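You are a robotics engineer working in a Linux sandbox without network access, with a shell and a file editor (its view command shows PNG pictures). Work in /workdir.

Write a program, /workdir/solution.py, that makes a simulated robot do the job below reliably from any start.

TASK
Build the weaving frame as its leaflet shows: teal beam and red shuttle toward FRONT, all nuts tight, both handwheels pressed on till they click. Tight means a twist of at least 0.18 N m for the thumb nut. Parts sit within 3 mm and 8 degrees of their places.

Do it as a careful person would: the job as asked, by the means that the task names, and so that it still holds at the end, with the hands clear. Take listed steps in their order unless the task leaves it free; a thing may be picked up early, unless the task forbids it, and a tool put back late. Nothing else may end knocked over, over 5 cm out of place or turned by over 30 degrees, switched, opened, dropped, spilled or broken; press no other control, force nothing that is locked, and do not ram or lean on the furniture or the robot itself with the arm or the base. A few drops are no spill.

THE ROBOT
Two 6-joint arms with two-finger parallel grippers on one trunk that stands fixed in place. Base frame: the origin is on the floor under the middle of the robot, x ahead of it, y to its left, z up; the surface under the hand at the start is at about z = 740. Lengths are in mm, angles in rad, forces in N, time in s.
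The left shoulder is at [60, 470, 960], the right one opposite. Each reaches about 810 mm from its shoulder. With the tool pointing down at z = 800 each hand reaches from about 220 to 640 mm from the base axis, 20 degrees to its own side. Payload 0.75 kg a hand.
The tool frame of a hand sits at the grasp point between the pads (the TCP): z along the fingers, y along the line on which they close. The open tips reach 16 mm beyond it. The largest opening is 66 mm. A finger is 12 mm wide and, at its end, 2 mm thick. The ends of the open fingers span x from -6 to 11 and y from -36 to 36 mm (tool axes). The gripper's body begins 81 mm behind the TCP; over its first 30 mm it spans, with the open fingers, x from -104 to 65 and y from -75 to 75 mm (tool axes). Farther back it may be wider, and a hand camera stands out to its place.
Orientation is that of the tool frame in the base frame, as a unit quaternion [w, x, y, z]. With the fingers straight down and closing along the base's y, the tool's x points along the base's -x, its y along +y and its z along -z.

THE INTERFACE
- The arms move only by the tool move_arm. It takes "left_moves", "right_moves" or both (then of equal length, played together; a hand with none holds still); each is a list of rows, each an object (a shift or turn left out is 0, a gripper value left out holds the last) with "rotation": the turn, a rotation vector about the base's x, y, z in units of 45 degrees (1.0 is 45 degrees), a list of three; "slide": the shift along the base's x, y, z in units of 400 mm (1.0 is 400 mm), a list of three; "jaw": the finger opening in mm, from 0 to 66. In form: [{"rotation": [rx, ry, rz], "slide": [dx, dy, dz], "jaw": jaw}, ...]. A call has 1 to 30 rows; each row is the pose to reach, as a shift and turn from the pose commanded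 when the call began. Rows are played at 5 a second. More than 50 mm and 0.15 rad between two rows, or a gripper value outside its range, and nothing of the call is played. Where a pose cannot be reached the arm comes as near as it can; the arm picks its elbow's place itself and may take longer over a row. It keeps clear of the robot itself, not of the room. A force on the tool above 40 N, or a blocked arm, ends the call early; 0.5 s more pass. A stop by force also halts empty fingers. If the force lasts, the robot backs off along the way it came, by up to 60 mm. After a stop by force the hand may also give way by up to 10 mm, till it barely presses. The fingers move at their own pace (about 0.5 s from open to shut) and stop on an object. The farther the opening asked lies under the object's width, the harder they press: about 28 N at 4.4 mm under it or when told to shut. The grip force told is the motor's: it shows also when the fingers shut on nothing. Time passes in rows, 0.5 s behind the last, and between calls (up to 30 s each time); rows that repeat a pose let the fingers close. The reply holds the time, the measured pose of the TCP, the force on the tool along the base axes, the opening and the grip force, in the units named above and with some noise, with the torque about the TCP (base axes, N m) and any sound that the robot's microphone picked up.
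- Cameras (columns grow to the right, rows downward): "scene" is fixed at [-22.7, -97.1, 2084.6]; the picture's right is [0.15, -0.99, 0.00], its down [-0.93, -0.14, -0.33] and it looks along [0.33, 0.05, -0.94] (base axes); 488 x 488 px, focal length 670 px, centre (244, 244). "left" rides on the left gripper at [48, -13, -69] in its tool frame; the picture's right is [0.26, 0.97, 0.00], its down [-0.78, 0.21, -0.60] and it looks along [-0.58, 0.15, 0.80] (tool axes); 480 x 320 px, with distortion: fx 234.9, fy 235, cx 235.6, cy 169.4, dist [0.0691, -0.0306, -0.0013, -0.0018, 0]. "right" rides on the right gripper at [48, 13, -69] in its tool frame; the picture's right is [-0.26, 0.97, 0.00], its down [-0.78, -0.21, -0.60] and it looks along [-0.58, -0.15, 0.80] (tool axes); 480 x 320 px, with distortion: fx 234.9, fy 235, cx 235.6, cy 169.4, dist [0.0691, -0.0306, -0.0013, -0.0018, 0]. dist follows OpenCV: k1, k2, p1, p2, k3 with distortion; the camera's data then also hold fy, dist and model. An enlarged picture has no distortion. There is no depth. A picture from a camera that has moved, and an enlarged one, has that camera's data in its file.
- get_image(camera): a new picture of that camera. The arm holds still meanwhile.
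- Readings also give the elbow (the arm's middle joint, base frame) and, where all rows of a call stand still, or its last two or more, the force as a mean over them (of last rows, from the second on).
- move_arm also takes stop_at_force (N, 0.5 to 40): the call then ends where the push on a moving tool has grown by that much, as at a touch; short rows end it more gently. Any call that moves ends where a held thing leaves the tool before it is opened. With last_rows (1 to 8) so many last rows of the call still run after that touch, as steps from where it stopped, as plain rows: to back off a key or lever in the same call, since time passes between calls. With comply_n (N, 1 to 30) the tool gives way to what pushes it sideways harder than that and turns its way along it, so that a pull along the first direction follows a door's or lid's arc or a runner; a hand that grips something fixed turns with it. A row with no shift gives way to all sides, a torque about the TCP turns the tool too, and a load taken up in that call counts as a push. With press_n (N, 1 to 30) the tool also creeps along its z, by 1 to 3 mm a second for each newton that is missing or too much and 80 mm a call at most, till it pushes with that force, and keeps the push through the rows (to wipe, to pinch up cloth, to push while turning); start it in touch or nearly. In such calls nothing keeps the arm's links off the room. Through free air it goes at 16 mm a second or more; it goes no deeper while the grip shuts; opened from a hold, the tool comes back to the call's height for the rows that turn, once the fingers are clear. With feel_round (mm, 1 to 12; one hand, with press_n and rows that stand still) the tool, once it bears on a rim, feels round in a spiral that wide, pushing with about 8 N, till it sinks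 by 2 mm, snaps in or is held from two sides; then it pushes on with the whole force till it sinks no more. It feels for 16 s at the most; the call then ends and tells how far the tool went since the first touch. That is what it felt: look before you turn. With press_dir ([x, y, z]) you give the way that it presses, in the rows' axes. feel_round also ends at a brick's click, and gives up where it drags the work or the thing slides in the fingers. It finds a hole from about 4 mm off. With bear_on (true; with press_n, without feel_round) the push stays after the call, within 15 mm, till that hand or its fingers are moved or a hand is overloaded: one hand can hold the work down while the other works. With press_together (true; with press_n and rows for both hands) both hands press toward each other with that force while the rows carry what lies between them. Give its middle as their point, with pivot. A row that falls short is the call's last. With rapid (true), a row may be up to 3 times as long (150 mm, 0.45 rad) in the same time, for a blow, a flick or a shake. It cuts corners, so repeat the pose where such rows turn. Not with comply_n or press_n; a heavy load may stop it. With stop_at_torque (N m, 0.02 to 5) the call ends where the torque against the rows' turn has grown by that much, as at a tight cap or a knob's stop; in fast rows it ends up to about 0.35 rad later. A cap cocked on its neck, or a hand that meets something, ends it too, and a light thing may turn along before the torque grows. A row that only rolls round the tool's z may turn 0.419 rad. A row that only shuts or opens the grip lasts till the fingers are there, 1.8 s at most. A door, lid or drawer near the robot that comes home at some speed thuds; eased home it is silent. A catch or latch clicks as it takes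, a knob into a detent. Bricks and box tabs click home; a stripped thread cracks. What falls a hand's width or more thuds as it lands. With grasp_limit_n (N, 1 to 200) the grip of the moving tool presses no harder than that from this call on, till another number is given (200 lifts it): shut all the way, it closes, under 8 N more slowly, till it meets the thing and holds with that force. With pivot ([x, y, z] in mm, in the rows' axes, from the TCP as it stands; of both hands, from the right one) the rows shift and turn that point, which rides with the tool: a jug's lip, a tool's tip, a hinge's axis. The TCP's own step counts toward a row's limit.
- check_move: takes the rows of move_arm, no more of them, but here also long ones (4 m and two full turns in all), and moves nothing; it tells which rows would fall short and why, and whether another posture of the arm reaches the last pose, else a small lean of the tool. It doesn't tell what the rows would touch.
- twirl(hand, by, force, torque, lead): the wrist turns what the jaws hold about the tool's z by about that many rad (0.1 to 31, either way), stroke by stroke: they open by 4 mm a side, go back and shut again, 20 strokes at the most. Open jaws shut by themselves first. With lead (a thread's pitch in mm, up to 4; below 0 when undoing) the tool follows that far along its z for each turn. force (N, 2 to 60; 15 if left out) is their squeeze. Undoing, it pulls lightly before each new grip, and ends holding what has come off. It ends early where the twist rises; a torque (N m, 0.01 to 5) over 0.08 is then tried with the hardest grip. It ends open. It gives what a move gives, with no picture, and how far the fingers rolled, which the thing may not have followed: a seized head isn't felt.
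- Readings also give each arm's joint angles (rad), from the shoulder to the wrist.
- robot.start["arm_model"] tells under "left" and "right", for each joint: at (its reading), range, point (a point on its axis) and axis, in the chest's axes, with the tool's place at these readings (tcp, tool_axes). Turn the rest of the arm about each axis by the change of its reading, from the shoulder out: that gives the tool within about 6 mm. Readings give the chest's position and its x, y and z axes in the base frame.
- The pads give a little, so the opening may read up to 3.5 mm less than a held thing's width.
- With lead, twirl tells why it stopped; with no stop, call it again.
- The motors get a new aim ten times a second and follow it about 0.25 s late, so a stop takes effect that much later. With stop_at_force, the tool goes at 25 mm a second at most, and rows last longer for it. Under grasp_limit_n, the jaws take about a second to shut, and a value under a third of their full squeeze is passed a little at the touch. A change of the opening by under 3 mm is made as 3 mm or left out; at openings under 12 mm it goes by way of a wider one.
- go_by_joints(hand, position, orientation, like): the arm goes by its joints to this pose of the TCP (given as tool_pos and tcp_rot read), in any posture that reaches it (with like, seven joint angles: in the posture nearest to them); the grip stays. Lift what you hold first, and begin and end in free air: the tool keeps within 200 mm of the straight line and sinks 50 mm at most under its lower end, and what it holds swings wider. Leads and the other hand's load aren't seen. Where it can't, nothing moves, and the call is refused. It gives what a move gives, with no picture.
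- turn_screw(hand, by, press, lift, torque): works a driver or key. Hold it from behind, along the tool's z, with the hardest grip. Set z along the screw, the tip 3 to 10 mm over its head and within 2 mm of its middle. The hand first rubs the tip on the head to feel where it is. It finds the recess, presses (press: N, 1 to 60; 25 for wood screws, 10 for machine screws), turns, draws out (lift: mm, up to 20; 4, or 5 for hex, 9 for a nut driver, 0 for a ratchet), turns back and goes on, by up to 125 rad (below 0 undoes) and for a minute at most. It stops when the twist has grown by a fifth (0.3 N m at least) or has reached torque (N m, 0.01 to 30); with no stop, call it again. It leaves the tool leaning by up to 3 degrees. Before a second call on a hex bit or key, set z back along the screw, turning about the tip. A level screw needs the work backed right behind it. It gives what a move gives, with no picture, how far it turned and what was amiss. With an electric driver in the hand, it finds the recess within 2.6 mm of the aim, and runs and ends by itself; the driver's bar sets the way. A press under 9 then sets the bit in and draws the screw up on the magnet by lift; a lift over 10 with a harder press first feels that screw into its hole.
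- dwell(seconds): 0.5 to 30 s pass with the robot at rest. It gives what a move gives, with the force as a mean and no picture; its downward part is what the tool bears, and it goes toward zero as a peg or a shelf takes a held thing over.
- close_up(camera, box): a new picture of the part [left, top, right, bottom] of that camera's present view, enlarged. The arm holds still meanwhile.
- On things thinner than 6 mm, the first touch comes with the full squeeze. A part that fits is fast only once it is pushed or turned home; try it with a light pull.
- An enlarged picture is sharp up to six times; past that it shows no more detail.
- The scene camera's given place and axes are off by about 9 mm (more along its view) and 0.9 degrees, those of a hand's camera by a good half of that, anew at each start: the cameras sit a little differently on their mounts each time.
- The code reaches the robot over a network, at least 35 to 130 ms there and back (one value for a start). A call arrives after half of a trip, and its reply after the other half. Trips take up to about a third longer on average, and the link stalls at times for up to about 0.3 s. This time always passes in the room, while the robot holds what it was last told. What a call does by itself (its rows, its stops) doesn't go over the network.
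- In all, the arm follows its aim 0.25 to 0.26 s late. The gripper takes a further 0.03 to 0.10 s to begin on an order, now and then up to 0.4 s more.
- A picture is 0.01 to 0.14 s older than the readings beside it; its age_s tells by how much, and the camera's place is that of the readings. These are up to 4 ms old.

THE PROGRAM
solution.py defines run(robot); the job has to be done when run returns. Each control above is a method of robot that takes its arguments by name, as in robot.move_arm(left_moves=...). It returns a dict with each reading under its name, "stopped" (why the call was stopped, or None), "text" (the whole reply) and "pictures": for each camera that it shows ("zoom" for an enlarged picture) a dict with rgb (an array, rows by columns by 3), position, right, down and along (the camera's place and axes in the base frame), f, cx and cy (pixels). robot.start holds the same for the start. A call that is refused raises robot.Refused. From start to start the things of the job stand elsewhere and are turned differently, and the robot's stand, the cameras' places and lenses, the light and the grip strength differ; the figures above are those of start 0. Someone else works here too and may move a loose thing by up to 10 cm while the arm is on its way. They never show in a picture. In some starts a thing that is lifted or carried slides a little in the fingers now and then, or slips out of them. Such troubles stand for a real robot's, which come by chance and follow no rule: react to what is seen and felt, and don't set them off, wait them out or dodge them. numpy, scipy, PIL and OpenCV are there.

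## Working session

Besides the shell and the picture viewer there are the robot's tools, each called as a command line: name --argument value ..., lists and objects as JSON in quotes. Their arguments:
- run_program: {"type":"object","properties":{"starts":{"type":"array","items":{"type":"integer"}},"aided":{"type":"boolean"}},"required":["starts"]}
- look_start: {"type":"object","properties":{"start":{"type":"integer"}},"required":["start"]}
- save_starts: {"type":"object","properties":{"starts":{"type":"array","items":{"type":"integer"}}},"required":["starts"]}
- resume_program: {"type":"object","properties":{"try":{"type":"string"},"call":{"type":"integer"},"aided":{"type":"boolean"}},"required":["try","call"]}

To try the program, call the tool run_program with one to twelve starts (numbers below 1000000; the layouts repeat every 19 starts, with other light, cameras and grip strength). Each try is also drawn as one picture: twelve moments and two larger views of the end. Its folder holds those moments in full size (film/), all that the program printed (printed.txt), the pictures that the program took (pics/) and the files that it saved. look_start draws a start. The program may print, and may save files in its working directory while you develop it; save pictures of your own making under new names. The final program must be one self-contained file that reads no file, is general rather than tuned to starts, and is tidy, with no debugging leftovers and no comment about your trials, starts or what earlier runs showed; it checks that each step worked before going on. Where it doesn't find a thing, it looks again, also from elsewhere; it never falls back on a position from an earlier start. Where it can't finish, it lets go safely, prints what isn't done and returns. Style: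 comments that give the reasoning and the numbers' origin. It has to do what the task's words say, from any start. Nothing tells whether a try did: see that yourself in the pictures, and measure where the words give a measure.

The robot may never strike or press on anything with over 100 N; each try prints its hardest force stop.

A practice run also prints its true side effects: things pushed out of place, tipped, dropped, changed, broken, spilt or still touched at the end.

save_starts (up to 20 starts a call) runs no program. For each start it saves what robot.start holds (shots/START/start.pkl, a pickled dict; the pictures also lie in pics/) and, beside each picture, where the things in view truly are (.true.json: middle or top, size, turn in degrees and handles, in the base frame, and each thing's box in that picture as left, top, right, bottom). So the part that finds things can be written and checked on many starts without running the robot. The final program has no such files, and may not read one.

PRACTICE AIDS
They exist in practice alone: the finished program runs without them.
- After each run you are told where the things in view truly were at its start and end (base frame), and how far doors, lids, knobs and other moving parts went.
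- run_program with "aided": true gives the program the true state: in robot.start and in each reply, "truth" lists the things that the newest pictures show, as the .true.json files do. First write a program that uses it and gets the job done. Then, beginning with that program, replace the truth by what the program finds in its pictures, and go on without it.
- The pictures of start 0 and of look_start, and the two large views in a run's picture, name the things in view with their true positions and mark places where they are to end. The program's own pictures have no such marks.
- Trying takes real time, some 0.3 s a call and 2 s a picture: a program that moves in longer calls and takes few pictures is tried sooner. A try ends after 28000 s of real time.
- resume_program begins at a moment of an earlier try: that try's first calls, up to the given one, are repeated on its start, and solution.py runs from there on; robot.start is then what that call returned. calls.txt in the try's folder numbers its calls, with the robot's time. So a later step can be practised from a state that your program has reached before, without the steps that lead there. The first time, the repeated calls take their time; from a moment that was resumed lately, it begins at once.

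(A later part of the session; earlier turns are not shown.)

```bash
cd /workdir; cat src/h_arm.py src/i_bench.py
```

```text
# ======================================================================================
# Moving an arm. Paths are lists of joint readings, one for each row of move_arm.
# ======================================================================================

# Limits with room for slack and zero errors; they also keep elbow and wrist from going
# straight, where the controller loses its way.
SAFE_LOW = np.array([-1.5, -1.5, 0.45, -2.0, 0.35, -2.98])
SAFE_HIGH = np.array([2.2, 1.19, 2.9, 2.0, 2.1, 2.98])
# The controller keeps the hand 29 mm off the edge (x, z) of the arms' plate, by check_move.
PLATE_EDGE, PLATE_MARGIN = np.array([152.0, 831.0]), 31.0
HAND_CORNERS = np.r_[BODY.corners, list(itertools.product((-2, 8), both(35), [FINGER_TIP]))]
# N m for each rad that a joint's aim leads, from the forces read with the hand held fast.
STIFFNESS = np.array([83.0, 240.0, 245.0, 50.0, 100.0, 30.0])
RUB = 4.0  # N; the frame slides at 9
WIDEST = 66.0
WHOLE_PICTURE = [0, 0, 480, 320]
# In some postures an arm is a millimetre or two off its calibration.
POSTURE_DOUBT = np.diag([0.8 ** 2] * 3 + [0.002 ** 2] * 3)


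def slack(q):
    """A joint sags under the arm's weight and sticks till its aim is well ahead. The lead
    (aim less reading) at the middle of that band and the band's half width, as measured
    by reversing each joint in many postures."""
    return (np.array([0, -12 - 13 * q[1], -9.5, 8 * q[3], 0, 0]) / 1000,
            np.array([4.3, 9.5 + 6.5 * q[1], 8.5, 3, 2.4, 6]) / 1000)


class Trouble(Exception):
    """A step did not come out as it should. A thing or a place may be named that is in doubt."""

    def __init__(self, message, suspect=None, place=None):
        super().__init__(message)
        self.suspect, self.place = suspect, place


class Arm:
    def __init__(self, robot, name, stand):
        self.robot, self.name = robot, name
        self.side = 1 if name == "left" else -1
        self.model = Calibration(self.side, stand, nominal_mount(self.side))
        self.other = self.load = self.tint = None
        self.heard = []
        self.bias = pose()  # what the last picture added to the calibration, for moves near by
        self.read(robot.start)
        self.aim = self.q + slack(self.q)[0]  # the robot does not tell it, so it is reckoned

    def read(self, reply):
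        # The robot lists a dummy third joint. Its angles come in steps of 1.5 mrad; the
        # tool's place comes in steps of 0.1 mm, and refines them.
        q = np.delete(np.array(reply[self.name + "_joint angles"], float), 2)
        rotation = Rotation.from_quat(np.roll(reply[self.name + "_tcp_rot"], -1)).as_matrix()
        T = links(self.side, q)[3]
        slopes = gap(T, links(self.side, q + 1e-5 * np.eye(6))[3]) / 1e-5
        weighted = slopes / np.repeat([0.05, 0.0006], 3) ** 2
        self.q = q + np.linalg.solve(weighted @ slopes.T + np.eye(6) / 0.0005 ** 2,
                                     weighted @ gap(T, pose(reply[self.name + "_tool_pos"], rotation)))
        self.opening = reply[self.name + "_width"]
        self.force, self.torque = (self.model.stand()[:3, :3] @ reply[self.name + key]
                                   for key in ("_ft_force", "_wrist_torque"))

    def sense(self):
        """After a stop, the robot has moved its aim. The force and the torque that it reads
        come from the motors, and so tell how far each aim leads."""
        self.aim = self.q + slack(self.q)[0] - self.leads(np.zeros(3), self.force, self.torque)

    def slopes(self, point):
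        """How a point of the tool frame shifts, and the tool turns, with each joint."""
        tools = self.bias @ self.model.tool(np.r_[[self.q], self.q + 1e-5 * np.eye(6)]) @ pose(point)
        return gap(tools[0], tools[1:]).T / 1e-5

    def leads(self, point, force, torque=np.zeros(3)):
        """The joints are springs: how far their aims have to lead, so that a point of the tool
        frame pushes with that force, and in no other direction."""
        slopes = self.slopes(point)
        return (force @ slopes[:3] / 1000 + torque @ slopes[3:]) / STIFFNESS

    @property
    def tool(self):
        return self.bias @ self.model.tool(self.q)

    @property
    def shoulder(self):
        return carry(self.model.stand(), SHOULDER * (1, self.side, 1))

    def spare(self, q):
        """How far these readings stay inside the arm's limits, in rad. Toward the plate that
        carries the arms, 150 mm count as one."""
        _, elbow, wrist, tool = links(self.side, q)
        forearm = carry(self.model.stand(), np.linspace(elbow[..., :3, 3], wrist[..., :3, 3], 6))
        fouls = ((forearm[..., 0] > CUPBOARD[0] - 20) & (forearm[..., 1] < CUPBOARD[1] + 20)).any(0)
        hand = HAND_CORNERS @ tool[..., [0, 2], :3].swapaxes(-1, -2) + tool[..., None, [0, 2], 3]
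        off_plate = np.linalg.norm((hand - PLATE_EDGE).clip(0), axis=-1).min(-1) - PLATE_MARGIN
        return np.minimum(np.minimum(q - SAFE_LOW, SAFE_HIGH - q).min(-1), off_plate / 150) - 9 * fouls

    def reaches(self, poses):
        return self.spare(self.model.joints(poses))

    def outline(self):
        """Points on the hand and its load, in the tool frame."""
        parts = [BODY_SKIN, finger_points(self.opening)]
        if self.load is not None:
            parts.append(carry(self.load.T, SKINS[self.load.name]))
        return np.concatenate(parts)

    def off_other(self, poses, points):
        """How near these points of the tool frame come to the other hand, at each pose."""
        T = inverse(self.other.tool) @ poses
        moved = points[::3] @ T[:, :3, :3].swapaxes(1, 2) + T[:, None, :3, 3]
        beyond = [np.maximum(solid.corners.min(0) - moved, moved - solid.corners.max(0)).clip(0)
                  for solid in BODY.solids + fingers_shape(self.other.opening).solids]
        return np.linalg.norm(beyond, axis=-1).min((0, 2))

    def off_other_arm(self, q):
        """How near the middle lines of the two forearms and wrists come, at these readings."""
        def spine(arm, q):
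            _, elbow, wrist, tool = (T[..., :3, 3] for T in links(arm.side, q))
            return np.r_[np.linspace(elbow, wrist, 5), np.linspace(wrist, tool, 5)[1:3]]

        return np.linalg.norm(spine(self, q)[:, :, None] - spine(self.other, self.other.q), axis=3).min((0, 2))

    def riders(self, tool):
        riders = [(Thing("fingers", fingers_shape(self.opening)), tool)]
        return riders + ([] if self.load is None else [(self.load, tool @ self.load.T)])

    def rows(self, aims, jaw=None):
        steps = gap(links(self.side, self.aim)[3], links(self.side, np.array(aims))[3])
        self.aim = aims[-1]
        grip = {} if jaw is None else {"jaw": float(np.clip(jaw, 0, WIDEST))}
        return [{"slide": list(step[:3] / 400), "rotation": list(step[3:] / (np.pi / 4)), **grip}
                for step in steps]

    def listen(self, reply):
        for line in reply["text"].splitlines():
            if line.startswith("heard"):
                self.heard += re.findall("snap|click|pop", line)
        return reply

    def note(self, reply):
        """Takes in a reply's readings for both arms."""
        for arm in (self, self.other):
            arm.read(reply)
        return self.listen(reply)

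    def play(self, aims, jaw=None, others=(), **options):
        """Runs through these aims, in as many calls as it takes, unless a call is stopped.
        The other arm's aims, if there are any, are played together with them."""
        arms = {self: aims, self.other: others} if len(others) else {self: aims}
        for first in range(0, len(aims), 30):
            before = {arm: arm.aim for arm in arms}
            rows = {arm.name + "_moves": arm.rows(some[first:first + 30], jaw) for arm, some in arms.items()}
            try:
                reply = self.note(self.robot.move_arm(**rows, **options))
            except self.robot.Refused as refusal:
                for arm in arms:
                    arm.aim = before[arm]
                raise Trouble(f"a move was refused: {refusal}") from None
            if reply["stopped"] or "out of reach" in reply["text"]:
                for arm in arms:
                    arm.sense()
            if reply["stopped"]:
                break
        return reply

    def aims(self, path, edge=None):
        """Aims for a path: each joint is led to the edge of its band, the way it is going.
        Also returns the edges at the end."""
        middle, half = slack(self.q)
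        edge = (self.aim - self.q - middle) / half if edge is None else edge
        edge, last, aims = np.clip(edge, -1, 1), self.q, []
        for q in path:
            edge, last = np.clip(edge + (q - last) / 0.003, -1, 1), q
            middle, half = slack(q)
            aims.append(q + middle + edge * half)
        return aims, edge

    def follow(self, path, jaw=None):
        """Runs a path through free air."""
        (aims, edge), start = self.aims(path), self.q
        # An arm that has been pushed away may stand more than a row's length off its aim.
        aims[:1] = np.linspace(self.aim, aims[0], 2 + int(np.abs(aims[0] - self.aim).max() / 0.07))[1:]
        reply = self.play(aims, jaw)
        # Near full stretch, the controller falls behind its rows.
        if not reply["stopped"] and size_of(gap(*links(self.side, np.array([self.q, path[-1]]))[3]))[0] > 5:
            log('   lagging', gap(self.tool, self.bias @ self.model.tool(path[-1])) * [1, 1, 1, 1e3, 1e3, 1e3], self.q)  #DEV
            reply = self.play([self.aim] * 5)
        if not reply["stopped"] and np.linalg.norm(self.force * (1, 1, 2)) < 16:
            # A joint that has come along freely is at its band's edge; that corrects the reckoning.
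            middle, half = slack(self.q)
            self.aim = np.where(np.abs(self.q - start) > 0.006, self.q + middle + edge * half, self.aim)
        log('   follow', self.name, len(path), gap(self.tool, self.bias @ self.model.tool(path[-1])) * [1, 1, 1, 1e3, 1e3, 1e3], self.force)  #DEV
        return reply

    def paced(self, knots, pace):
        """A path through joint knots, eased at both ends. pace: mm a row at the most; a turn
        of 0.1 rad counts as 36 mm, which keeps rows within 50 mm and 0.15 rad."""
        knots = np.array([self.q] + list(knots))
        fine = np.concatenate([np.linspace(a, b, 2 + int(np.abs(b - a).max() / 0.03))[1:]
                               for a, b in zip(knots, knots[1:])])
        fine = np.r_[[self.q], fine]
        tools = links(self.side, fine)[3]
        steps = gap(tools[:-1], tools[1:])
        lengths = np.maximum(np.linalg.norm(steps[:, :3], axis=1),
                             360 * np.linalg.norm(steps[:, 3:], axis=1)) + 1e-9
        way = np.r_[0, np.cumsum(lengths)]
        count = int(np.ceil(way[-1] / pace)) + 2 * (way[-1] > 12)
        speeds = np.minimum(np.minimum(np.arange(count) + 1, count - np.arange(count)) / 2.5, 1)
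        marks = np.cumsum(speeds) / speeds.sum() * way[-1]
        return np.stack([np.interp(marks, way, column) for column in fine.T], 1)

    def straight(self, *poses):
        """Joint knots along straight lines through these tool poses."""
        knots = []
        for start, end in zip((self.tool,) + poses, poses):
            step = gap(start, end)
            shares = np.linspace(0, 1, 2 + int(max(size_of(step)) / 8))[1:]
            knots += [nudge(start, step * share) for share in shares]
        return self.model.joints(inverse(self.bias) @ np.array(knots))

    def line(self, *poses, pace=20.0):
        return self.follow(self.paced(self.straight(*poses), pace))

    def jog(self, change, rows=1):
        """Adds to the aim of each joint."""
        return self.play(np.linspace(self.aim, self.aim + change, rows + 1)[1:])

    @property
    def rolled(self):
        """The hand's turn about its own axis, clockwise as seen from behind."""
        return -self.side * self.q[5]

    def roll(self, by):
        return self.jog(-self.side * by * np.eye(6)[5], int(abs(by) / 0.4) + 1)

    def ease(self):
        """Takes the aim back to where the arm is, so that it stops pushing."""
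        change = self.q + slack(self.q)[0] - self.aim
        return self.jog(change, 3 + int(np.abs(change).max() / 0.04))

    def home_in(self, T, within=2.5, tries=4):
        """Corrects the pose till the readings put the tool that near. Returns the miss."""
        for _ in range(tries):
            far, turned = size_of(gap(self.tool, T))
            if far < within and turned < within / 2:
                break
            self.line(T)
        return size_of(gap(self.tool, T))[0]

    def fine(self, point, steps):
        """Joint changes that shift a point of the tool frame, and turn the tool about the
        upright, by steps of (x, y, z, turn). Waist and elbow stick within 3 to 4 mm, so they
        are left alone: the shoulder sets the height, and the light wrist does the rest."""
        free = np.eye(6)[[1, 3, 4, 5]]
        return steps @ np.linalg.inv(self.slopes(point)[[0, 1, 2, 5]] @ free.T).T @ free

    def steer(self, T, point, rise=False):
        """One fine step that brings a point of the tool frame, and the tool's turn about the
        upright, to where they are at pose T."""
        miss = gap(self.tool @ pose(point), T @ pose(point))[[0, 1, 2, 5]]
        log('   steer', gap(self.tool @ pose(point), T @ pose(point)) * [1, 1, 1, 1e3, 1e3, 1e3], 1e3 * (self.aim - self.q), self.force)  #DEV
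        miss[2] = miss[2] if rise else min(miss[2], 0)
        change = self.fine(point, miss * (0.7, 0.7, 0.8, 0.7))  # the wrist creeps on a little
        # To reverse, the shoulder's aim has to cross its whole band first.
        middle, half = slack(self.q)
        lead, way = (self.aim - self.q - middle)[1], -np.sign(miss[2])
        if lead * way < 0 and abs(miss[2]) > 0.1:
            change[1] += 0.8 * way * half[1] - lead
        return self.jog(change)

    def feel_in(self, point, way, wag=0.0, calls=3):
        """The load stands on the rim of its hole or slot. Pushes it lightly that way and rubs a
        point of the tool frame round in a spiral, its turns 0.7 mm apart, till it sinks. With
        wag, it also turns to and fro by so many rad for each mm. Returns whether it sank."""
        start, spot, (middle, half) = self.q, carry(self.tool, point), slack(self.q)
        across = unit(np.cross(way, (1, 1, 1)))
        across = np.array([across, np.cross(way, across)])
        for turns in np.linspace(0, 6, 73)[1:].reshape(3, -1, 1)[:calls]:
            angles, radii = 2 * np.pi * turns, 0.7 * turns
            steps = np.c_[radii * np.c_[np.cos(angles), np.sin(angles)] @ across,
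                          wag * radii * np.sin(0.63 * angles)]
            onward = np.c_[-np.sin(angles), np.cos(angles)] @ across
            edges = np.clip(self.fine(point, np.c_[radii * onward + 0.6 * way, 0 * radii]) / 0.0006, -1, 1)
            # The soft arm would only bend, were it not led on against the load's friction.
            forces = RUB * (way + 0.25 * np.minimum(radii, 1) * onward)
            self.play(start + self.fine(point, steps) + middle + edges * half + self.leads(point, forces))
            sunk = (carry(self.tool, point) - spot) @ way > 2.5
            log('  rubbed', radii[-1], carry(self.tool, point) - spot, steps[-1], self.force)  #DEV
            if sunk:
                break
        self.ease()
        return sunk

    def grip(self, opening):
        return self.play([self.aim], jaw=opening)

    def shoot(self, box=WHOLE_PICTURE):
        """An enlarged picture has no distortion, so even the whole view is taken as one."""
        return self.listen(self.robot.close_up(camera=self.name, box=list(box)))["pictures"]["zoom"]

    def look(self, picture=None):
        """A view from where the hand is, placed by the mat's grid where it shows. Every
        such view also improves the arm's calibration."""
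        picture = self.shoot() if picture is None else picture
        # The camera's given pose is finer than the joint readings, which are rounded.
        self.q = joints_for(self.side, camera_pose(picture) @ inverse(nominal_mount(self.side)))
        view = View(picture, self.model.camera(self.q), self.tint)
        self.tint, expected = view.tint, view.T
        spread = self.model.camera_doubt(self.q)
        doubt = None
        if np.trace(spread[3:, 3:]) < 0.012 ** 2:
            doubt = trace_grid(view, 25 * spread)
        if doubt is None and np.trace(spread[3:, 3:]) > 0.006 ** 2:
            view.T = guess_from_grid(view)
            doubt = trace_grid(view, np.diag([10.0 ** 2] * 3 + [0.05 ** 2] * 3))
            if doubt is not None and not self.model.poses:
                count_squares(view)
        miss = gap(expected, view.T)
        view.placed = doubt is not None and miss @ np.linalg.solve(spread + doubt, miss) < 120
        if view.placed:
            self.model.learn(self.q, view.T, doubt)
            expected = self.model.camera(self.q)
            share = POSTURE_DOUBT @ np.linalg.inv(POSTURE_DOUBT + doubt)
            self.bias = nudge(expected, share @ gap(expected, view.T)) @ inverse(expected)
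        view.T = self.bias @ self.model.camera(self.q)
        view.riders = self.riders(self.tool) + self.other.riders(self.other.tool)
        view.riders.append((Thing("body", BODY), self.other.tool))
        log('look', self.name, view.placed, np.round(miss * [1, 1, 1, 1e3, 1e3, 1e3], 1), doubt is not None and round(float(miss @ np.linalg.solve(spread + doubt, miss))), view=view)  #DEV
        return view

# ======================================================================================
# The bench: what is known of the room, getting about in it, and looking at things.
# ======================================================================================

DOWN = spin(EY, np.pi)  # the tool pointing down, its camera on the robot's side
REST = np.array([0.7, -0.62, 2.2, 0.0, 1.56, 0.7])  # folded beside the mat, hand high
MAT_OVER_FLOOR = 749.0  # the table's 740 and the mat's 9; the calibration refines it


class Bench:
    def __init__(self, robot):
        self.robot = robot
        mat = find_mat(robot.start["pictures"]["scene"], MAT_OVER_FLOOR)
        self.arms = [Arm(robot, name, inverse(mat)) for name in ("left", "right")]
        self.arms[0].other, self.arms[1].other = self.arms[::-1]
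        self.fixtures = [Thing(name, SHAPES[name], pose()) for name in ("mat", "table")]
        self.parts = [Thing(name, SHAPES[name]) for name, kind in KINDS.items()
                      for _ in range(kind[0])]
        self.base, self.surveyed = self.parts[0], False

    @property
    def things(self):
        return self.fixtures + [part for part in self.parts if part.T is not None]

    def heights(self, without=(), more=()):
        placed = [(t.shape, t.T) for t in self.things
                  if t.holder is None and t not in without and t.name != "table"]
        if any(part.T is None for part in self.parts):  # then keep over the tallest of them
            placed.append((Shape([box(both(260), both(430), (0, 95), "wood")]), pose()))
        return Heights(self.arms[0].model.stand(), placed + list(more))

    def route(self, arm, goal):
        """Joint knots to the goal that keep clear, by way of raised poses if need be."""
        points, heights = arm.outline(), self.heights()

        def raised(q, lift):
            T = arm.model.tool(q)
            inward = unit((arm.model.stand() @ links(arm.side, q)[0] - T)[:3, 3] * (1, 1, 0))
            poses = np.array([pose(EZ * lift + inward * pull) @ T for pull in (0, 20, 50, 90)])
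            able = np.flatnonzero(arm.reaches(poses) > 0)
            return [arm.model.joints(poses[able[0]])] if lift and len(able) else []

        lifts = sorted(itertools.product((0, 25, 50, 90, 140), repeat=2), key=sum)
        for margin, (first, last) in itertools.product((12.0, 6.0), lifts):
            knots = [arm.q] + raised(arm.q, first) + raised(goal, last) + [goal]
            path = np.concatenate([np.linspace(a, b, 2 + int(np.abs(b - a).max() / 0.015))
                                   for a, b in zip(knots, knots[1:])])
            poses, spare = arm.model.tool(path), arm.spare(path)
            # The ends may be tighter than the way between them, and straight up is always out.
            starting, ending = (np.linalg.norm(gap(poses, T)[:, :3], axis=1) < 2 * margin
                                for T in (poses[0], poses[-1]))
            if (spare.min() >= min(spare[0] - 0.01, max(spare[-1], -0.04) - 0.01, 0)
                    and heights.clear(poses[~starting & ~ending], points, margin).all()
                    and heights.clear(poses[ending | starting & (first == 0)], points, 0.8).all()):
                hands, arms = arm.off_other(poses, points), arm.off_other_arm(path) - 80
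                if all(room.min() >= min(room[0] - 3, 2 * margin) for room in (hands, arms)):
                    return knots[1:]
        raise Trouble(f"no free way for the {arm.name} arm")

    def travel(self, arm, goal, jaw=None, alone=True):
        """Takes an arm to these joint readings through free air. Unless both are to work
        together, the other one first goes to its rest."""
        if alone:
            try:
                self.rest(arm.other)
            except Trouble:  # this one may be in its way
                self.rest(arm)
                self.rest(arm.other)
        knots = self.route(arm, goal)
        arm.bias = pose()
        reply = arm.follow(arm.paced(knots, 36 if arm.load is None else 26), jaw)
        far, turned = size_of(gap(arm.tool, arm.model.tool(goal)))
        if reply["stopped"] or far > 20 or turned > 6:
            log('travel', arm.q - goal)  #DEV
            raise Trouble(f"the {arm.name} arm was held up on its way")

    def rest(self, arm):
        if np.abs(arm.q - REST).max() > 0.1:
            self.travel(arm, REST, alone=False)

    def outlooks(self, arm, target, distance):
        """The joint readings and tool poses that show a point ahead of the fingers, with the
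        heading and the two leans of each, and how steeply it looks down."""
        mount = arm.model.mount()
        spot = carry(mount, unit(np.array([0, -0.36, 1])) * distance)  # clear of the fingers
        out = unit((target - arm.shoulder) * (1, 1, 0))
        choices = np.array(list(itertools.product(
            range(-180, 180, 15), range(-30, 61, 10), range(-30, 31, 15)))) * DEG
        tilts = Rotation.from_rotvec(choices[:, 1:2] * np.cross(out, EZ) + choices[:, 2:] * out)
        poses = hinge(2, choices[:, 0]) @ DOWN
        poses[:, :3, :3] = tilts.as_matrix() @ poses[:, :3, :3]
        poses[:, :3, 3] = target - poses[:, :3, :3] @ spot
        steepness = -unit(target - (poses @ mount)[:, :3, 3])[:, 2]
        good = (arm.reaches(poses) > 0.02) & (steepness > 0.45)
        return arm.model.joints(poses)[good], poses[good], choices[good], steepness[good]

    def viewpoints(self, arm, target, distance, heading=None, lean=(0, 0)):
        """Joint readings that show a point, best first."""
        q, poses, choices, steepness = self.outlooks(arm, target, distance)
        cost = np.linalg.norm(choices[:, 1:] - np.array(lean) * DEG, axis=1) + 3 * (1 - steepness)
        cost += (0.15 * np.abs(q - arm.q).max(1) if heading is None
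                 else 0.7 * np.abs(wrap(choices[:, 0] - heading * DEG)))
        good = np.argsort(cost)[:120]
        return q[good[self.heights().clear(poses[good], arm.outline(), 12.0)]]

    def view_of(self, arm, target, distance, heading=None, lean=(0, 0)):
        """Goes and looks at a point. Returns None if this arm cannot get it in view."""
        for farther in (1.0, 1.25, 1.6):
            goals = self.viewpoints(arm, np.array(target, float), distance * farther, heading, lean)
            if len(goals):
                self.travel(arm, goals[0], WIDEST if arm.load is None else None)
                return arm.look()
        return None

    def calibrate(self, arm):
        """Finds the camera's seat and the arm's errors. Returns views of its half of the mat."""
        side = arm.side
        # The first view takes in a corner of the mat, which tells the bold squares apart.
        self.travel(arm, self.viewpoints(arm, np.array([-120, side * 290.0, 0]), 290, 0)[0])
        shots = []
        for opening in (22.0, 42.0, WIDEST):
            arm.grip(opening)
            shots.append((arm.shoot(), arm.opening))
        arm.model.first_mount, agrees = find_mount(side, shots)
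        log('mount', arm.name, gap(nominal_mount(side), arm.model.first_mount) * [1, 1, 1, 1e3, 1e3, 1e3], agrees)  #DEV
        if not arm.look(shots[-1][0]).placed:
            for distance, heading in ((220, 0), (200, 30), (240, -30), (170, 0)):
                view = self.view_of(arm, (-125, side * 305, 0), distance, side * heading)
                if view is not None and view.placed:
                    break
            else:
                raise Trouble(f"the {arm.name} hand's camera does not make out the mat's grid")
        # Headings and leans differ, so that each joint's error shows.
        views = [self.view_of(arm, (x, side * y, 0), 250, side * heading, (ahead, side * aside))
                 for x, y, heading, ahead, aside in (
                     (-110, 200, 0, 0, 0), (-70, 320, 60, -10, 15), (70, 320, 15, 0, -15),
                     (90, 200, -30, 10, 0), (0, 200, -75, 20, 15), (-120, 50, -30, 10, -15),
                     (60, 30, 0, 20, 0))]
        return [view for view in views if view is not None]

    def unfold(self):
        """From wherever they start, both arms go outward, level or rising, to their rests."""
        paths = [arm.paced(arm.straight(arm.model.tool(REST)), 36) for arm in self.arms]
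        count = max(len(path) for path in paths)
        rows = {arm.name + "_moves": arm.rows(arm.aims(np.r_[path, [REST] * count][:count])[0], WIDEST)
                for arm, path in zip(self.arms, paths)}
        self.arms[0].note(self.robot.move_arm(**rows))

    def nearest_arms(self, point):
        """The arms, the nearer one first; but one with a load comes last."""
        return sorted(self.arms, key=lambda arm: (arm.load is not None, np.linalg.norm(arm.shoulder - point)))

    def look_at(self, point, distance, heading=None):
        for arm in self.nearest_arms(point):
            view = self.view_of(arm, point, distance, heading)
            if view is not None:
                return view
        return None

    def haunts(self, name):
        """The poses at which a part is looked for first."""
        return [pose(place) for place in HOLDERS.get(name, ())]

    def find_all(self, parts, views, near=None):
        """Finds the parts whose places are unknown. While some stay missing, it goes and
        looks where the views show least, first round the place where they last were."""
        spots = np.array(list(itertools.product(range(-180, 181, 30), range(-360, 421, 30), [0.0])))
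        wanted = np.ones(len(spots))
        if near is not None:
            wanted += 8 * (np.linalg.norm((spots - near)[:, :2], axis=1) < 130)
        close = np.linalg.norm(spots[:, None] - spots, axis=2) < 75
        views, counted = list(views), 0
        for round_ in range(16):
            for name in KINDS:
                missing = [part for part in parts if part.name == name and part.T is None]
                if missing and views:
                    for part in search(missing, self.haunts(name), views, self.things, self.arms[0].model.stand()):
                        log('found', name, part.merit, part.middle.round(1), part.T[:3, 2], round(yaw_of(part.T) / DEG))  #DEV
            missing = [part.name for part in parts if part.T is None]
            if not missing:
                return
            for view in views[counted:]:
                depth, pixels = view.depth(spots), view.project(spots)
                met = cast(view.stage(self.things), view.T[:3, 3], view.rays(pixels))[0]
                wanted[view.holds(pixels, 15) & (met > depth - 25) & (depth < 380)] *= 0.3
            counted = len(views)
            spot = np.argmax(close @ wanted)
            wanted[close[spot]] *= 0.5
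            view = self.look_at(spots[spot], 230, (0, 50, -50)[round_ % 3])
            views += [view] * (view is not None)
        raise Trouble("not to be found: " + ", ".join(missing))

    def survey(self):
        self.find_all(self.parts, [view for arm in self.arms for view in self.calibrate(arm)])
        self.surveyed = True
```

```bash
cd /workdir; cat src/k_handling.py
```

```text
# ======================================================================================
# Taking parts, setting them down and putting them in.
# ======================================================================================

SURE = 0.75  # the agreement from which a fit needs no second thoughts
FRAME_SEEN = 0.6  # from afar; a frame that is off along its long edges reaches 0.5
BEARING = 7.0  # N upward; in free air the reading stays within 4 N
# The heights over its seat at which a part can catch on the frame: on the studs' tips, on
# the sides' tops with its shoulders, and on the rims of its slots.
CATCHES = {"side": (66,), "teal beam": (27, 20), "cream beam": (27, 20), "cap": (21, 6),
           "nut": (9,), "heddle": (34, 27), "shuttle": (20, 12), "shed stick": (20, 12)}
SLATS, BEAMS = ("heddle", "shuttle", "shed stick"), ("teal beam", "cream beam")


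def apart(shape, A, B, weights=1):
    """How far any corner of a shape's box moves from one pose to the other."""
    corners = list(itertools.product(*zip(shape.low, shape.high)))
    return np.linalg.norm((carry(A, corners) - carry(B, corners)) * weights, axis=1).max()


def doubt_at_rest(part, mm=2.0):
    """The longer a lying part is, the less it can be tilted from how it was last seen."""
    half, axes = (part.shape.high - part.shape.low) / 2, part.T[:3, :3]
    tilts = mm * np.minimum(1.5 * DEG, 0.6 / np.hypot(np.roll(half, 1), np.roll(half, 2)))
    spread = doubt_of(mm, mm / 2, 0, mm)
    spread[3:, 3:] += axes * tilts ** 2 @ axes.T
    return spread


def twin_like(name, T, like):
    """Of the poses that are the same as T for that part, the one nearest to another."""
    twins = GRASPS[name].twins if name in GRASPS else [pose()]
    if len(twins) > 2:  # round
        axis = unit(turn_of(twins[1]))
        return T @ spin(axis, turn_of(inverse(T) @ like) @ axis)
    return min(T @ twins, key=lambda twin: size_of(gap(twin, like))[1])


class Handling(Bench):
    def __init__(self, robot):
        super().__init__(robot)
        self.seats = [Seat(step, *seat) for step, seats in enumerate(STEPS) for seat in seats]
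        self.rng = np.random.default_rng(0)
        self.grudges = collections.Counter()  # added costs of the grasps that have failed
        self.balks = []  # the arm, the seat and the frame's pose wherever a part did not go in

    @property
    def frame(self):
        return [self.base] + [seat.part for seat in self.seats if seat.part is not None]

    @property
    def loose(self):
        return [part for part in self.parts[1:] if part.seat is None]

    @property
    def aboard(self):
        """The loose parts that lie on the base, and go where it goes."""
        return [part for part in self.loose if part.holder is None and part.T is not None
                and (np.abs(carry(inverse(self.base.T), part.middle)[:2]) < (115, 86)).all()]

    def put_frame(self, T):
        motion = T @ inverse(self.base.T)
        for part in self.frame + self.aboard:
            part.T = motion @ part.T

    def haunts(self, name):
        """A part that is lost may have stayed at a seat to which it was brought."""
        return super().haunts(name) + [self.base.T @ shift(y=-6 * (name == "wheel")) @ seat.last_held
                                       for seat in self.seats
                                       if seat.name == name and seat.tried and seat.part is None]

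    def at_seat(self, part, seat):
        """Whether a part sits in a seat; a nut may be anywhere on its stud, a wheel on its stub."""
        off = (inverse(self.base.T @ seat.T) @ part.world)[:3, 3]
        play = {"nut": EZ * np.clip(off[2], 0, 9), "wheel": EY * np.clip(off[1], -13, 0)}
        place = self.base.T @ pose(play.get(part.name, 0 * EZ)) @ seat.T
        return apart(part.shape, part.world, twin_like(part.name, place, part.world)) < 4

    def put_in(self, part, seat):
        part.seat, seat.part, seat.done = seat, part, part.name != "nut"
        if seat.done:
            part.T = twin_like(part.name, self.base.T @ seat.T, part.T)

    def unseat(self, part):
        if part.seat is not None:
            part.seat.part, part.seat.done, part.seat = None, False, None

    def measure(self, group, views, spread, tries=12, enough=ENOUGH):
        """Fits a group of things in the views; if they show poorly, then also from poses
        round about. Returns whether they showed."""
        start = [thing.world for thing in group]
        best = (-np.inf, 0, start)
        for k in range(tries + 1):
            wide = spread * (4 if k else 1)
            off = self.rng.multivariate_normal(np.zeros(6), wide) * min(k, 0.5 + k / 8)
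            motion = nudge(start[0], off) @ inverse(start[0])
            poses, _, merit = fit(group, views, self.things, wide, (6.0, 3.0, 1.5),
                                  [motion @ T for T in start], start=start[0])
            if len(group) == 1:
                poses[0] = twin_like(group[0].name, poses[0], start[0])
            # An unlikely pose has to agree with the pictures clearly better than a likely one.
            off = gap(start[0], poses[0])
            score = merit - 0.04 * (k > 0) - min(0.008 * off @ np.linalg.solve(spread, off), 0.12)
            best = max(best, (score, merit, poses), key=lambda entry: entry[0])
            if best[1] > SURE - 0.02 * k:
                break
        log('  measure', group[0].name, len(group), 'tries', k, best[1], gap(start[0], best[2][0]) * [1, 1, 1, 1e3, 1e3, 1e3])  #DEV
        if best[1] > enough:
            for thing, T in zip(group, best[2]):
                thing.T = T if thing.holder is None else inverse(thing.holder.tool) @ T
        return best[1] > enough

    def measure_load(self, arm, views, doubt=1.0, enough=ENOUGH):
        """A held part may slide between the fingers and swing about their closing line; else
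        they keep it in their middle and square to their faces."""
        part, axes = arm.load, arm.tool[:3, :3]
        grasp = GRASPS[part.name].poses[part.grasp] @ pose(PINCH)
        part.T = nudge(pose(PINCH), gap(pose(PINCH), part.T @ grasp) * (1, 0, 1, 0, 1, 0)) @ inverse(grasp)
        lever = part.world[:3, 3] - carry(arm.tool, PINCH)
        slopes = np.block([[axes, np.cross(axes.T, lever).T], [np.zeros((3, 3)), axes]])
        # A nut's tilt hardly shows, and its weight has no lever to swing it.
        swings = [0.5, 0.7, 1.0] if part.name == "nut" else [0.8, 3.0, 0.6] if part.name in SLATS else [1.5, 3.0, 1.0]
        spread = slopes @ np.diag(np.r_[1.5, 0.5, 1.5, np.array(swings) * DEG] ** 2) @ slopes.T
        if not self.measure([part], views, spread * doubt ** 2, int(12 * doubt ** 2), enough):
            raise Trouble(f"the {part.name} does not show in the hand", part)
        part.grasp, twin = GRASPS[part.name].nearest(inverse(part.T), part.grasp)
        part.T = part.T @ twin

    def measure_frame(self, view):
        """From close by, many of the frame's edges are wood on wood and do not show."""
        return self.measure(self.frame, [view], doubt_of(0.7, 0.15, 0.04, 0.3), 0, enough=0.4)

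    def find_frame(self, *arms):
        """Steps back for a view of the whole frame, and searches for it if it has moved."""
        last, views = self.base.T, []
        riders = [(part, inverse(last) @ part.T) for part in self.frame[1:]]
        rest = [thing for thing in self.things if thing not in self.frame + self.aboard]
        for distance, heading in ((240, None), (300, 45), (300, -45), (380, 0)):
            for arm in arms or self.nearest_arms(self.base.middle):
                view = self.view_of(arm, self.base.middle, distance, heading)
                if view is not None:
                    views.append(view)
                    break
            else:
                continue
            best = try_at(self.base, last, views, rest, 1, riders)
            if best[0] < FRAME_SEEN:
                places = [shift(x, y) @ last for x, y in itertools.product((-26, 0, 26), repeat=2)]
                places += [T for T in likely_places("base", views, rest, self.heights(self.parts), 2)
                           if T[:3, 0] @ last[:3, 0] > 0]
                for rough in (1.8, 1):
                    tries = sorted((try_at(self.base, T, views, rest, rough, riders) for T in places),
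                                   key=lambda pair: -pair[0])
                    best, places = tries[0], [T for _, T in tries[:3]]
            log('  frame', best[0], gap(last, best[1]) * [1, 1, 1, 1e3, 1e3, 1e3])  #DEV
            if best[0] > (FRAME_SEEN if len(views) < 3 else ENOUGH):
                self.put_frame(flat(*best[1][:2, 3], 0, yaw_of(best[1])))
                self.measure_frame(view)
                return
        raise Trouble("the frame is not to be found", self.base)

    def check_mat(self, view):
        """Someone else may have put a part where the mat is taken to be bare."""
        taken = cv2.dilate(np.uint8(covered(view, view.stage(self.things))), np.ones((15, 15))) > 0
        odd = covered(view, [(Thing("mat's top", MAT_TOP), pose())]) & ~taken & ~view.blue
        spots = on_level(view, np.argwhere(cv2.erode(np.uint8(odd), np.ones((7, 7))))[:, ::-1], 0.0)
        area = (view.depth(spots) ** 2).sum() / view.f ** 2
        log('  odd', area)  #DEV
        if area > 200:  # mm², two fifths of a nut
            raise Trouble("something unknown lies on the mat", place=np.median(spots, 0))

    def reach_for(self, arm, thing, grasp):
        """Brings the open fingers down round a thing that was just measured."""
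        goal = thing.T @ grasp
        arm.line(backed_off(goal, 25), backed_off(goal, 9), pace=14)
        for off in (5, 1, 0, 0):
            if off or size_of(gap(arm.tool, goal) * (1, 1, 1, 0, 0, 0))[0] > 1.2:
                arm.steer(backed_off(goal, off), PINCH)
        miss = (inverse(goal) @ arm.tool @ pose(PINCH))[:3, 3] - PINCH
        log('  reached', miss)  #DEV
        if np.linalg.norm(miss) > 3.5:
            raise Trouble(f"the fingers did not get round the {thing.name}", thing)

    def take(self, move):
        arm, part = move.arm, move.part
        part.T = planned = part.T @ move.twin
        opening = squeeze((part.T @ move.grasp)[None], move.width, self.heights([part]))[1][0]
        self.travel(arm, arm.model.joints(backed_off(part.T @ move.grasp, HOVER)), opening)
        view = arm.look()
        if not self.measure([part], [view], doubt_at_rest(part)):
            raise Trouble(f"the {part.name} is not where it was", part)
        self.check_mat(view)
        if apart(part.shape, planned, part.T) > 6:
            raise Trouble(f"the {part.name} lies otherwise than planned for")
        self.reach_for(arm, part, move.grasp)
        lying = inverse(arm.tool) @ part.T
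        arm.grip(0)
        log('  gripped', arm.opening, move.width)  #DEV
        # The tips may come down on the shuttle's yarn, which is 4.5 mm thicker than its wood.
        if not -4.5 < arm.opening - move.width < 3 + 3 * (part.name == "shuttle"):
            raise Trouble(f"the fingers shut to {arm.opening} mm on the {part.name}", part)
        part.T, part.grasp, part.holder, arm.load = lying, move.number, arm, part
        if not (part.name == "wheel" and move.seat is not None and self.at_seat(part, move.seat)):
            arm.line(shift(z=35) @ arm.tool, pace=12)
            self.measure_load(arm, [arm.look()])

    def release(self, arm, opening):
        part = arm.load
        if part is not None:
            part.T, part.holder, arm.load = part.world, None, None
        arm.grip(max(opening, arm.opening + 4.5))

    def let_go(self, arm, opening):
        self.release(arm, opening)
        arm.line(backed_off(arm.tool, 12), backed_off(arm.tool, HOVER), pace=12)

    def best_twin(self, arm, goal, back=np.zeros(3)):
        """The twin of a goal that suits the load as it lies in the hand, and the opening with
        which to let go there. The load comes from so far back."""
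        part, grasps = arm.load, GRASPS[arm.load.name]
        goals, heights = goal @ grasps.twins, self.heights()
        tools = goals @ inverse(part.T)
        for judged in (tools, goals @ grasps.poses[part.grasp]):
            cost, openings = squeeze(judged, grasps.widths[part.grasp], heights)
            cost += np.maximum(strain(arm, judged), strain(arm, pose(back) @ judged))
            cost += 0.1 * np.abs(arm.model.joints(tools) - arm.q).max(1)
            cost[~(bearable(arm, tools, heights) & bearable(arm, pose(back) @ tools, heights))] = np.inf
            if part.name == "nut":  # the first stroke has to be long enough to start the thread
                cost -= 0.3 * arm.side * arm.model.joints(tools)[:, 5]
            if np.isfinite(cost.min()):
                return goals[cost.argmin()], openings[cost.argmin()]
        raise Trouble(f"as it lies in the hand, the {part.name} cannot be set down as planned")

    def lower(self, arm, goal, point, end, stride=2.5):
        """Steers the load down till a point of it is at that height over its goal, or till it
        bears on something. Returns the height at which it stays."""
        at, target = carry(arm.load.T, point), carry(goal, point)
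        off = carry(arm.tool, at) - target
        owed = 0.0  # how far the arm has fallen behind; friction alone accounts for up to 8 mm
        for _ in range(60):
            if off[2] < end + 0.5 or arm.force[2] > BEARING or owed > (11 if arm.force[2] > 3 else 20):
                break
            step = min(stride / max(np.linalg.norm(off[:2]), 1), off[2] - end + 0.7)
            arm.steer(shift(z=off[2] - step) @ goal @ inverse(arm.load.T), at)
            before, off = off, carry(arm.tool, at) - target
            owed = max(owed + 0.8 * step - (before - off)[2], 0)
        log('  lowered', off[2], 'of', end, 'owed', owed, gap(arm.load.world, goal) * [1, 1, 1, 1e3, 1e3, 1e3], arm.force)  #DEV
        return off[2]

    def park(self, move):
        arm, part = move.arm, move.part
        goal, opening = self.best_twin(arm, move.goal)
        self.travel(arm, arm.model.joints(shift(z=30) @ goal @ inverse(part.T)))
        view = arm.look()
        self.measure_load(arm, [view])
        self.check_mat(view)
        goal = twin_like(part.name, goal, part.world)
        arm.line(shift(z=4) @ goal @ inverse(part.T), pace=12)
        self.lower(arm, goal, part.shape.middle, 0.5)
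        self.let_go(arm, opening)
        part.T = lay(part.name, part.T, self.heights([part]))
        if not self.measure([part], [arm.look()], doubt_at_rest(part, 2.5)):
            raise Trouble(f"the {part.name} is not where it was set down", part)

    def watch(self, arm, goal):
        """A hand's camera sees a slat that it holds only edge-on, so the other one comes to
        look at it from the side, where nothing hides its goal. Returns whether it could."""
        other, part = arm.other, arm.load
        target = carry(goal, part.shape.middle * (1, 1, 0)) + 25 * EZ
        q, poses = (np.concatenate(v) for v in zip(*[self.outlooks(other, target, far)[:2]
                                                     for far in (190, 230, 280)]))
        cameras = (poses @ other.model.mount())[:, :3, 3]
        sight = unit(target - cameras) @ goal[:3, :3]
        cost = (np.linalg.norm(target - cameras, axis=1) / 150 + 0.15 * np.abs(q - other.q).max(1)
                + 4 * np.linalg.norm(np.abs(sight) - (0.62, 0.35, 0.7), axis=1))
        tool = goal @ inverse(part.T)
        stage = [(thing, thing.T) for thing in self.frame] + [(Thing("body", BODY), tool)] + arm.riders(tool)[:1]
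        points = carry(goal, SKINS[part.name][::5])
        cells = np.rint(6 * sight) @ (400, 20, 1)
        for cell in np.unique(cells):
            camera = cameras[cells == cell].mean(0)
            met = cast(stage, camera, unit(points - camera))[0]
            cost[cells == cell] += 8 * np.mean(met < np.linalg.norm(points - camera, axis=1) - 4)
        cost[other.off_other_arm(q) < 130] = np.inf
        best = np.argsort(cost)[:min(np.isfinite(cost).sum(), 600)]
        best = best[self.heights().clear(poses[best], other.outline(), 12.0)]
        best = best[other.off_other(poses[best], other.outline()) > 60]
        log('  watch', len(best), cost[best[:1]], sight[best[:1]])  #DEV
        if len(best):
            self.travel(other, q[best[0]], WIDEST, alone=False)
        return len(best) > 0

    def measure_both(self, arm, watched):
        """Measures the frame and the load over it. Returns whether the frame showed."""
        views = [arm.other.look()] if watched else []
        views.append(arm.look())
        shows = [self.measure_frame(view) for view in views]
        if watched and all(shows):
            # The cameras differ by half a millimetre; the frame brings them to agree.
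            seen = fit(self.frame, views[:1], self.things, doubt_of(0.7, 0.3, 0.04, 0.3), (3.0, 1.5))
            views[0].T = self.base.T @ inverse(seen[0][0]) @ views[0].T
        self.measure_load(arm, views, enough=0.38)  # against the frame, wood shows poorly
        return any(shows)

    def hover(self, arm, goal, height):
        """Takes the load straight up to a height over its goal, and only then squares it."""
        part = arm.load
        tool = shift(z=height) @ goal @ inverse(part.T)
        low = carry(part.world, part.shape.corners)[:, 2].min() - carry(goal, part.shape.corners)[:, 2].min()
        if low < height:
            arm.line(shift(z=height + 5 - low) @ arm.tool, pace=10)
        arm.line(shift(z=5) @ tool, tool, pace=12)
        if size_of(gap(arm.tool, tool))[0] > 8 and arm.home_in(shift(z=3) @ tool, 4) > 8:
            raise Trouble(f"the {arm.name} arm does not get the {part.name} over its place")

    def guided(self, part, goal):
        """Past a catch the frame itself guides a part, and knows better than the cameras. The
        goal, moved to where the part is in the ways that are settled."""
        off, axes = gap(goal, part.world), self.base.T[:3, :3]
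        passed = [catch > off[2] + 2.5 for catch in CATCHES[part.name]]
        settled = (passed[-1] or passed[0] and part.name == "cap", passed[0], 0)
        aside = axes @ (np.clip(off[:3] @ axes, -4, 4) * settled)
        return nudge(goal, np.r_[aside, 0, 0, np.clip(off[5], -0.05, 0.05) * passed[-1]])

    def sink(self, arm, goal, depth):
        """Lowers the load to a height over its goal, feeling for the way where it catches.
        Returns whether it got there. The hand's height tells, however the load has swung."""
        part = arm.load
        for _ in range(4):
            height = self.lower(arm, self.guided(part, goal), np.zeros(3), depth, 2.0)
            if height < max(depth + 1.5, 2.5):
                return True
            # A nut sinks too little to be felt, and what is jammed only needs a small shake.
            if part.name == "nut" or not arm.feel_in(part.T[:3, 3], -EZ, 1 / max(part.shape.radius, 45),
                                                     1 if height < CATCHES[part.name][-1] - 12 else 3):
                break
        return False

    def insert(self, move):
        """Lowers the load into its seat, with a look after each place where it can catch.
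        Returns the opening with which to let go, and the arm that has the better view."""
        arm, part, seat = move.arm, move.part, move.seat
        catches, floor = CATCHES[part.name], LET_GO["nut"] * (part.name == "nut")
        goal, opening = self.best_twin(arm, self.base.T @ seat.last_held)
        place = shift(z=-LET_GO.get(part.name, 0)) @ inverse(self.base.T) @ goal
        over = shift(z=catches[0] + 20) @ place @ inverse(part.T)
        self.travel(arm, arm.model.joints(self.base.T @ over))
        watched, stalled, failures = False, False, 0
        for peck in range(24):
            if not watched and (failures == 3 or peck == 0 and part.name in SLATS):
                watched = self.watch(arm, self.base.T @ place)
            # The hand and its load may hide nearly all of the frame.
            shows = self.measure_both(arm, watched)
            if not shows and peck == 0:
                self.find_frame(arm)
                self.travel(arm, arm.model.joints(self.base.T @ over))
                watched = watched and self.watch(arm, self.base.T @ place)
                shows = self.measure_both(arm, watched)
            if not shows and watched:
                raise Trouble("the frame is not where it was", self.base)
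            goal = twin_like(part.name, self.base.T @ place, part.world)
            goal = nudge(goal, _LOG.get('inject', np.zeros(6)))  #DEV
            height = part.world[2, 3] - goal[2, 3]
            tilted = apart(part.shape, part.world, shift(z=height) @ self.guided(part, goal)) > 3
            log('  peck', peck, 'height', height, tilted, gap(part.world, goal) * [1, 1, 1, 1e3, 1e3, 1e3])  #DEV
            if part.name == "nut" and height < floor + 1.5 and not tilted:
                return opening, arm
            if peck == 0 or tilted or stalled:
                failures += peck > 0
                if failures > 8:
                    break
                # What the cameras cannot tell is found by trying to the side, spread evenly.
                aside = 0.6 * np.sqrt(failures) * np.exp(2.4j * failures)
                goal = shift(aside.real, aside.imag) @ goal
                if not bearable(arm, np.array([shift(z=floor) @ goal @ inverse(part.T)]), self.heights())[0]:
                    raise Trouble(f"the {part.name} has turned too far in the fingers")
                height = catches[0] + 7
                self.hover(arm, goal, height)
            depth = max([catch - 4.5 for catch in catches if catch < height + 2.5], default=0)
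            if depth == 0 and height > 10:
                arm.line(shift(z=4) @ self.guided(part, goal) @ inverse(part.T), pace=8)
            # A long part that keeps catching with one end is put in by feel alone.
            if depth < floor + 3 or failures > 1 and part.name in SLATS + BEAMS:
                depth = floor
            stalled = not self.sink(arm, goal, depth)
            # A side that binds on its studs would take the frame up with it; let go, it drops.
            binds = part.name == "side" and part.world[2, 3] - goal[2, 3] < catches[0] - 12
            if depth == 0 and (binds or not stalled):
                return opening, arm.other if watched else arm
        raise Trouble(f"the {part.name} does not go in", part)

    def sits(self, part, seat, views):
        """Whether these views show a part in a seat."""
        part.T = goal = twin_like(part.name, self.base.T @ seat.T, part.T)
        shows = self.measure([part], views, doubt_at_rest(part, 1.2) + doubt_of(0, 1.3, 0, 0))
        log('  SEATED?', part.name, shows, apart(part.shape, part.T, goal), gap(goal, part.T) * [1, 1, 1, 1e3, 1e3, 1e3])  #DEV
        if not (shows and apart(part.shape, part.T, goal) < 4):
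            return False
        part.T = goal
        return True

    def confirm(self, arm, part, seat):
        """Looks whether a part that was let go sits in its seat: from where an arm is, if one
        is given, and from elsewhere if need be."""
        for k, heading in enumerate((None,) * (arm is not None) + (60, -60, 0)):
            if k == 1:  # the frame itself may have been moved
                self.find_frame()
            view = arm.look() if heading is None else self.look_at(part.middle, 150, heading)
            if view is not None:
                self.measure_frame(view)
                if self.sits(part, seat, [view]):
                    return None if part.seat else self.put_in(part, seat)
        self.unseat(part)
        raise Trouble(f"the {part.name} does not sit in its place", part)
```

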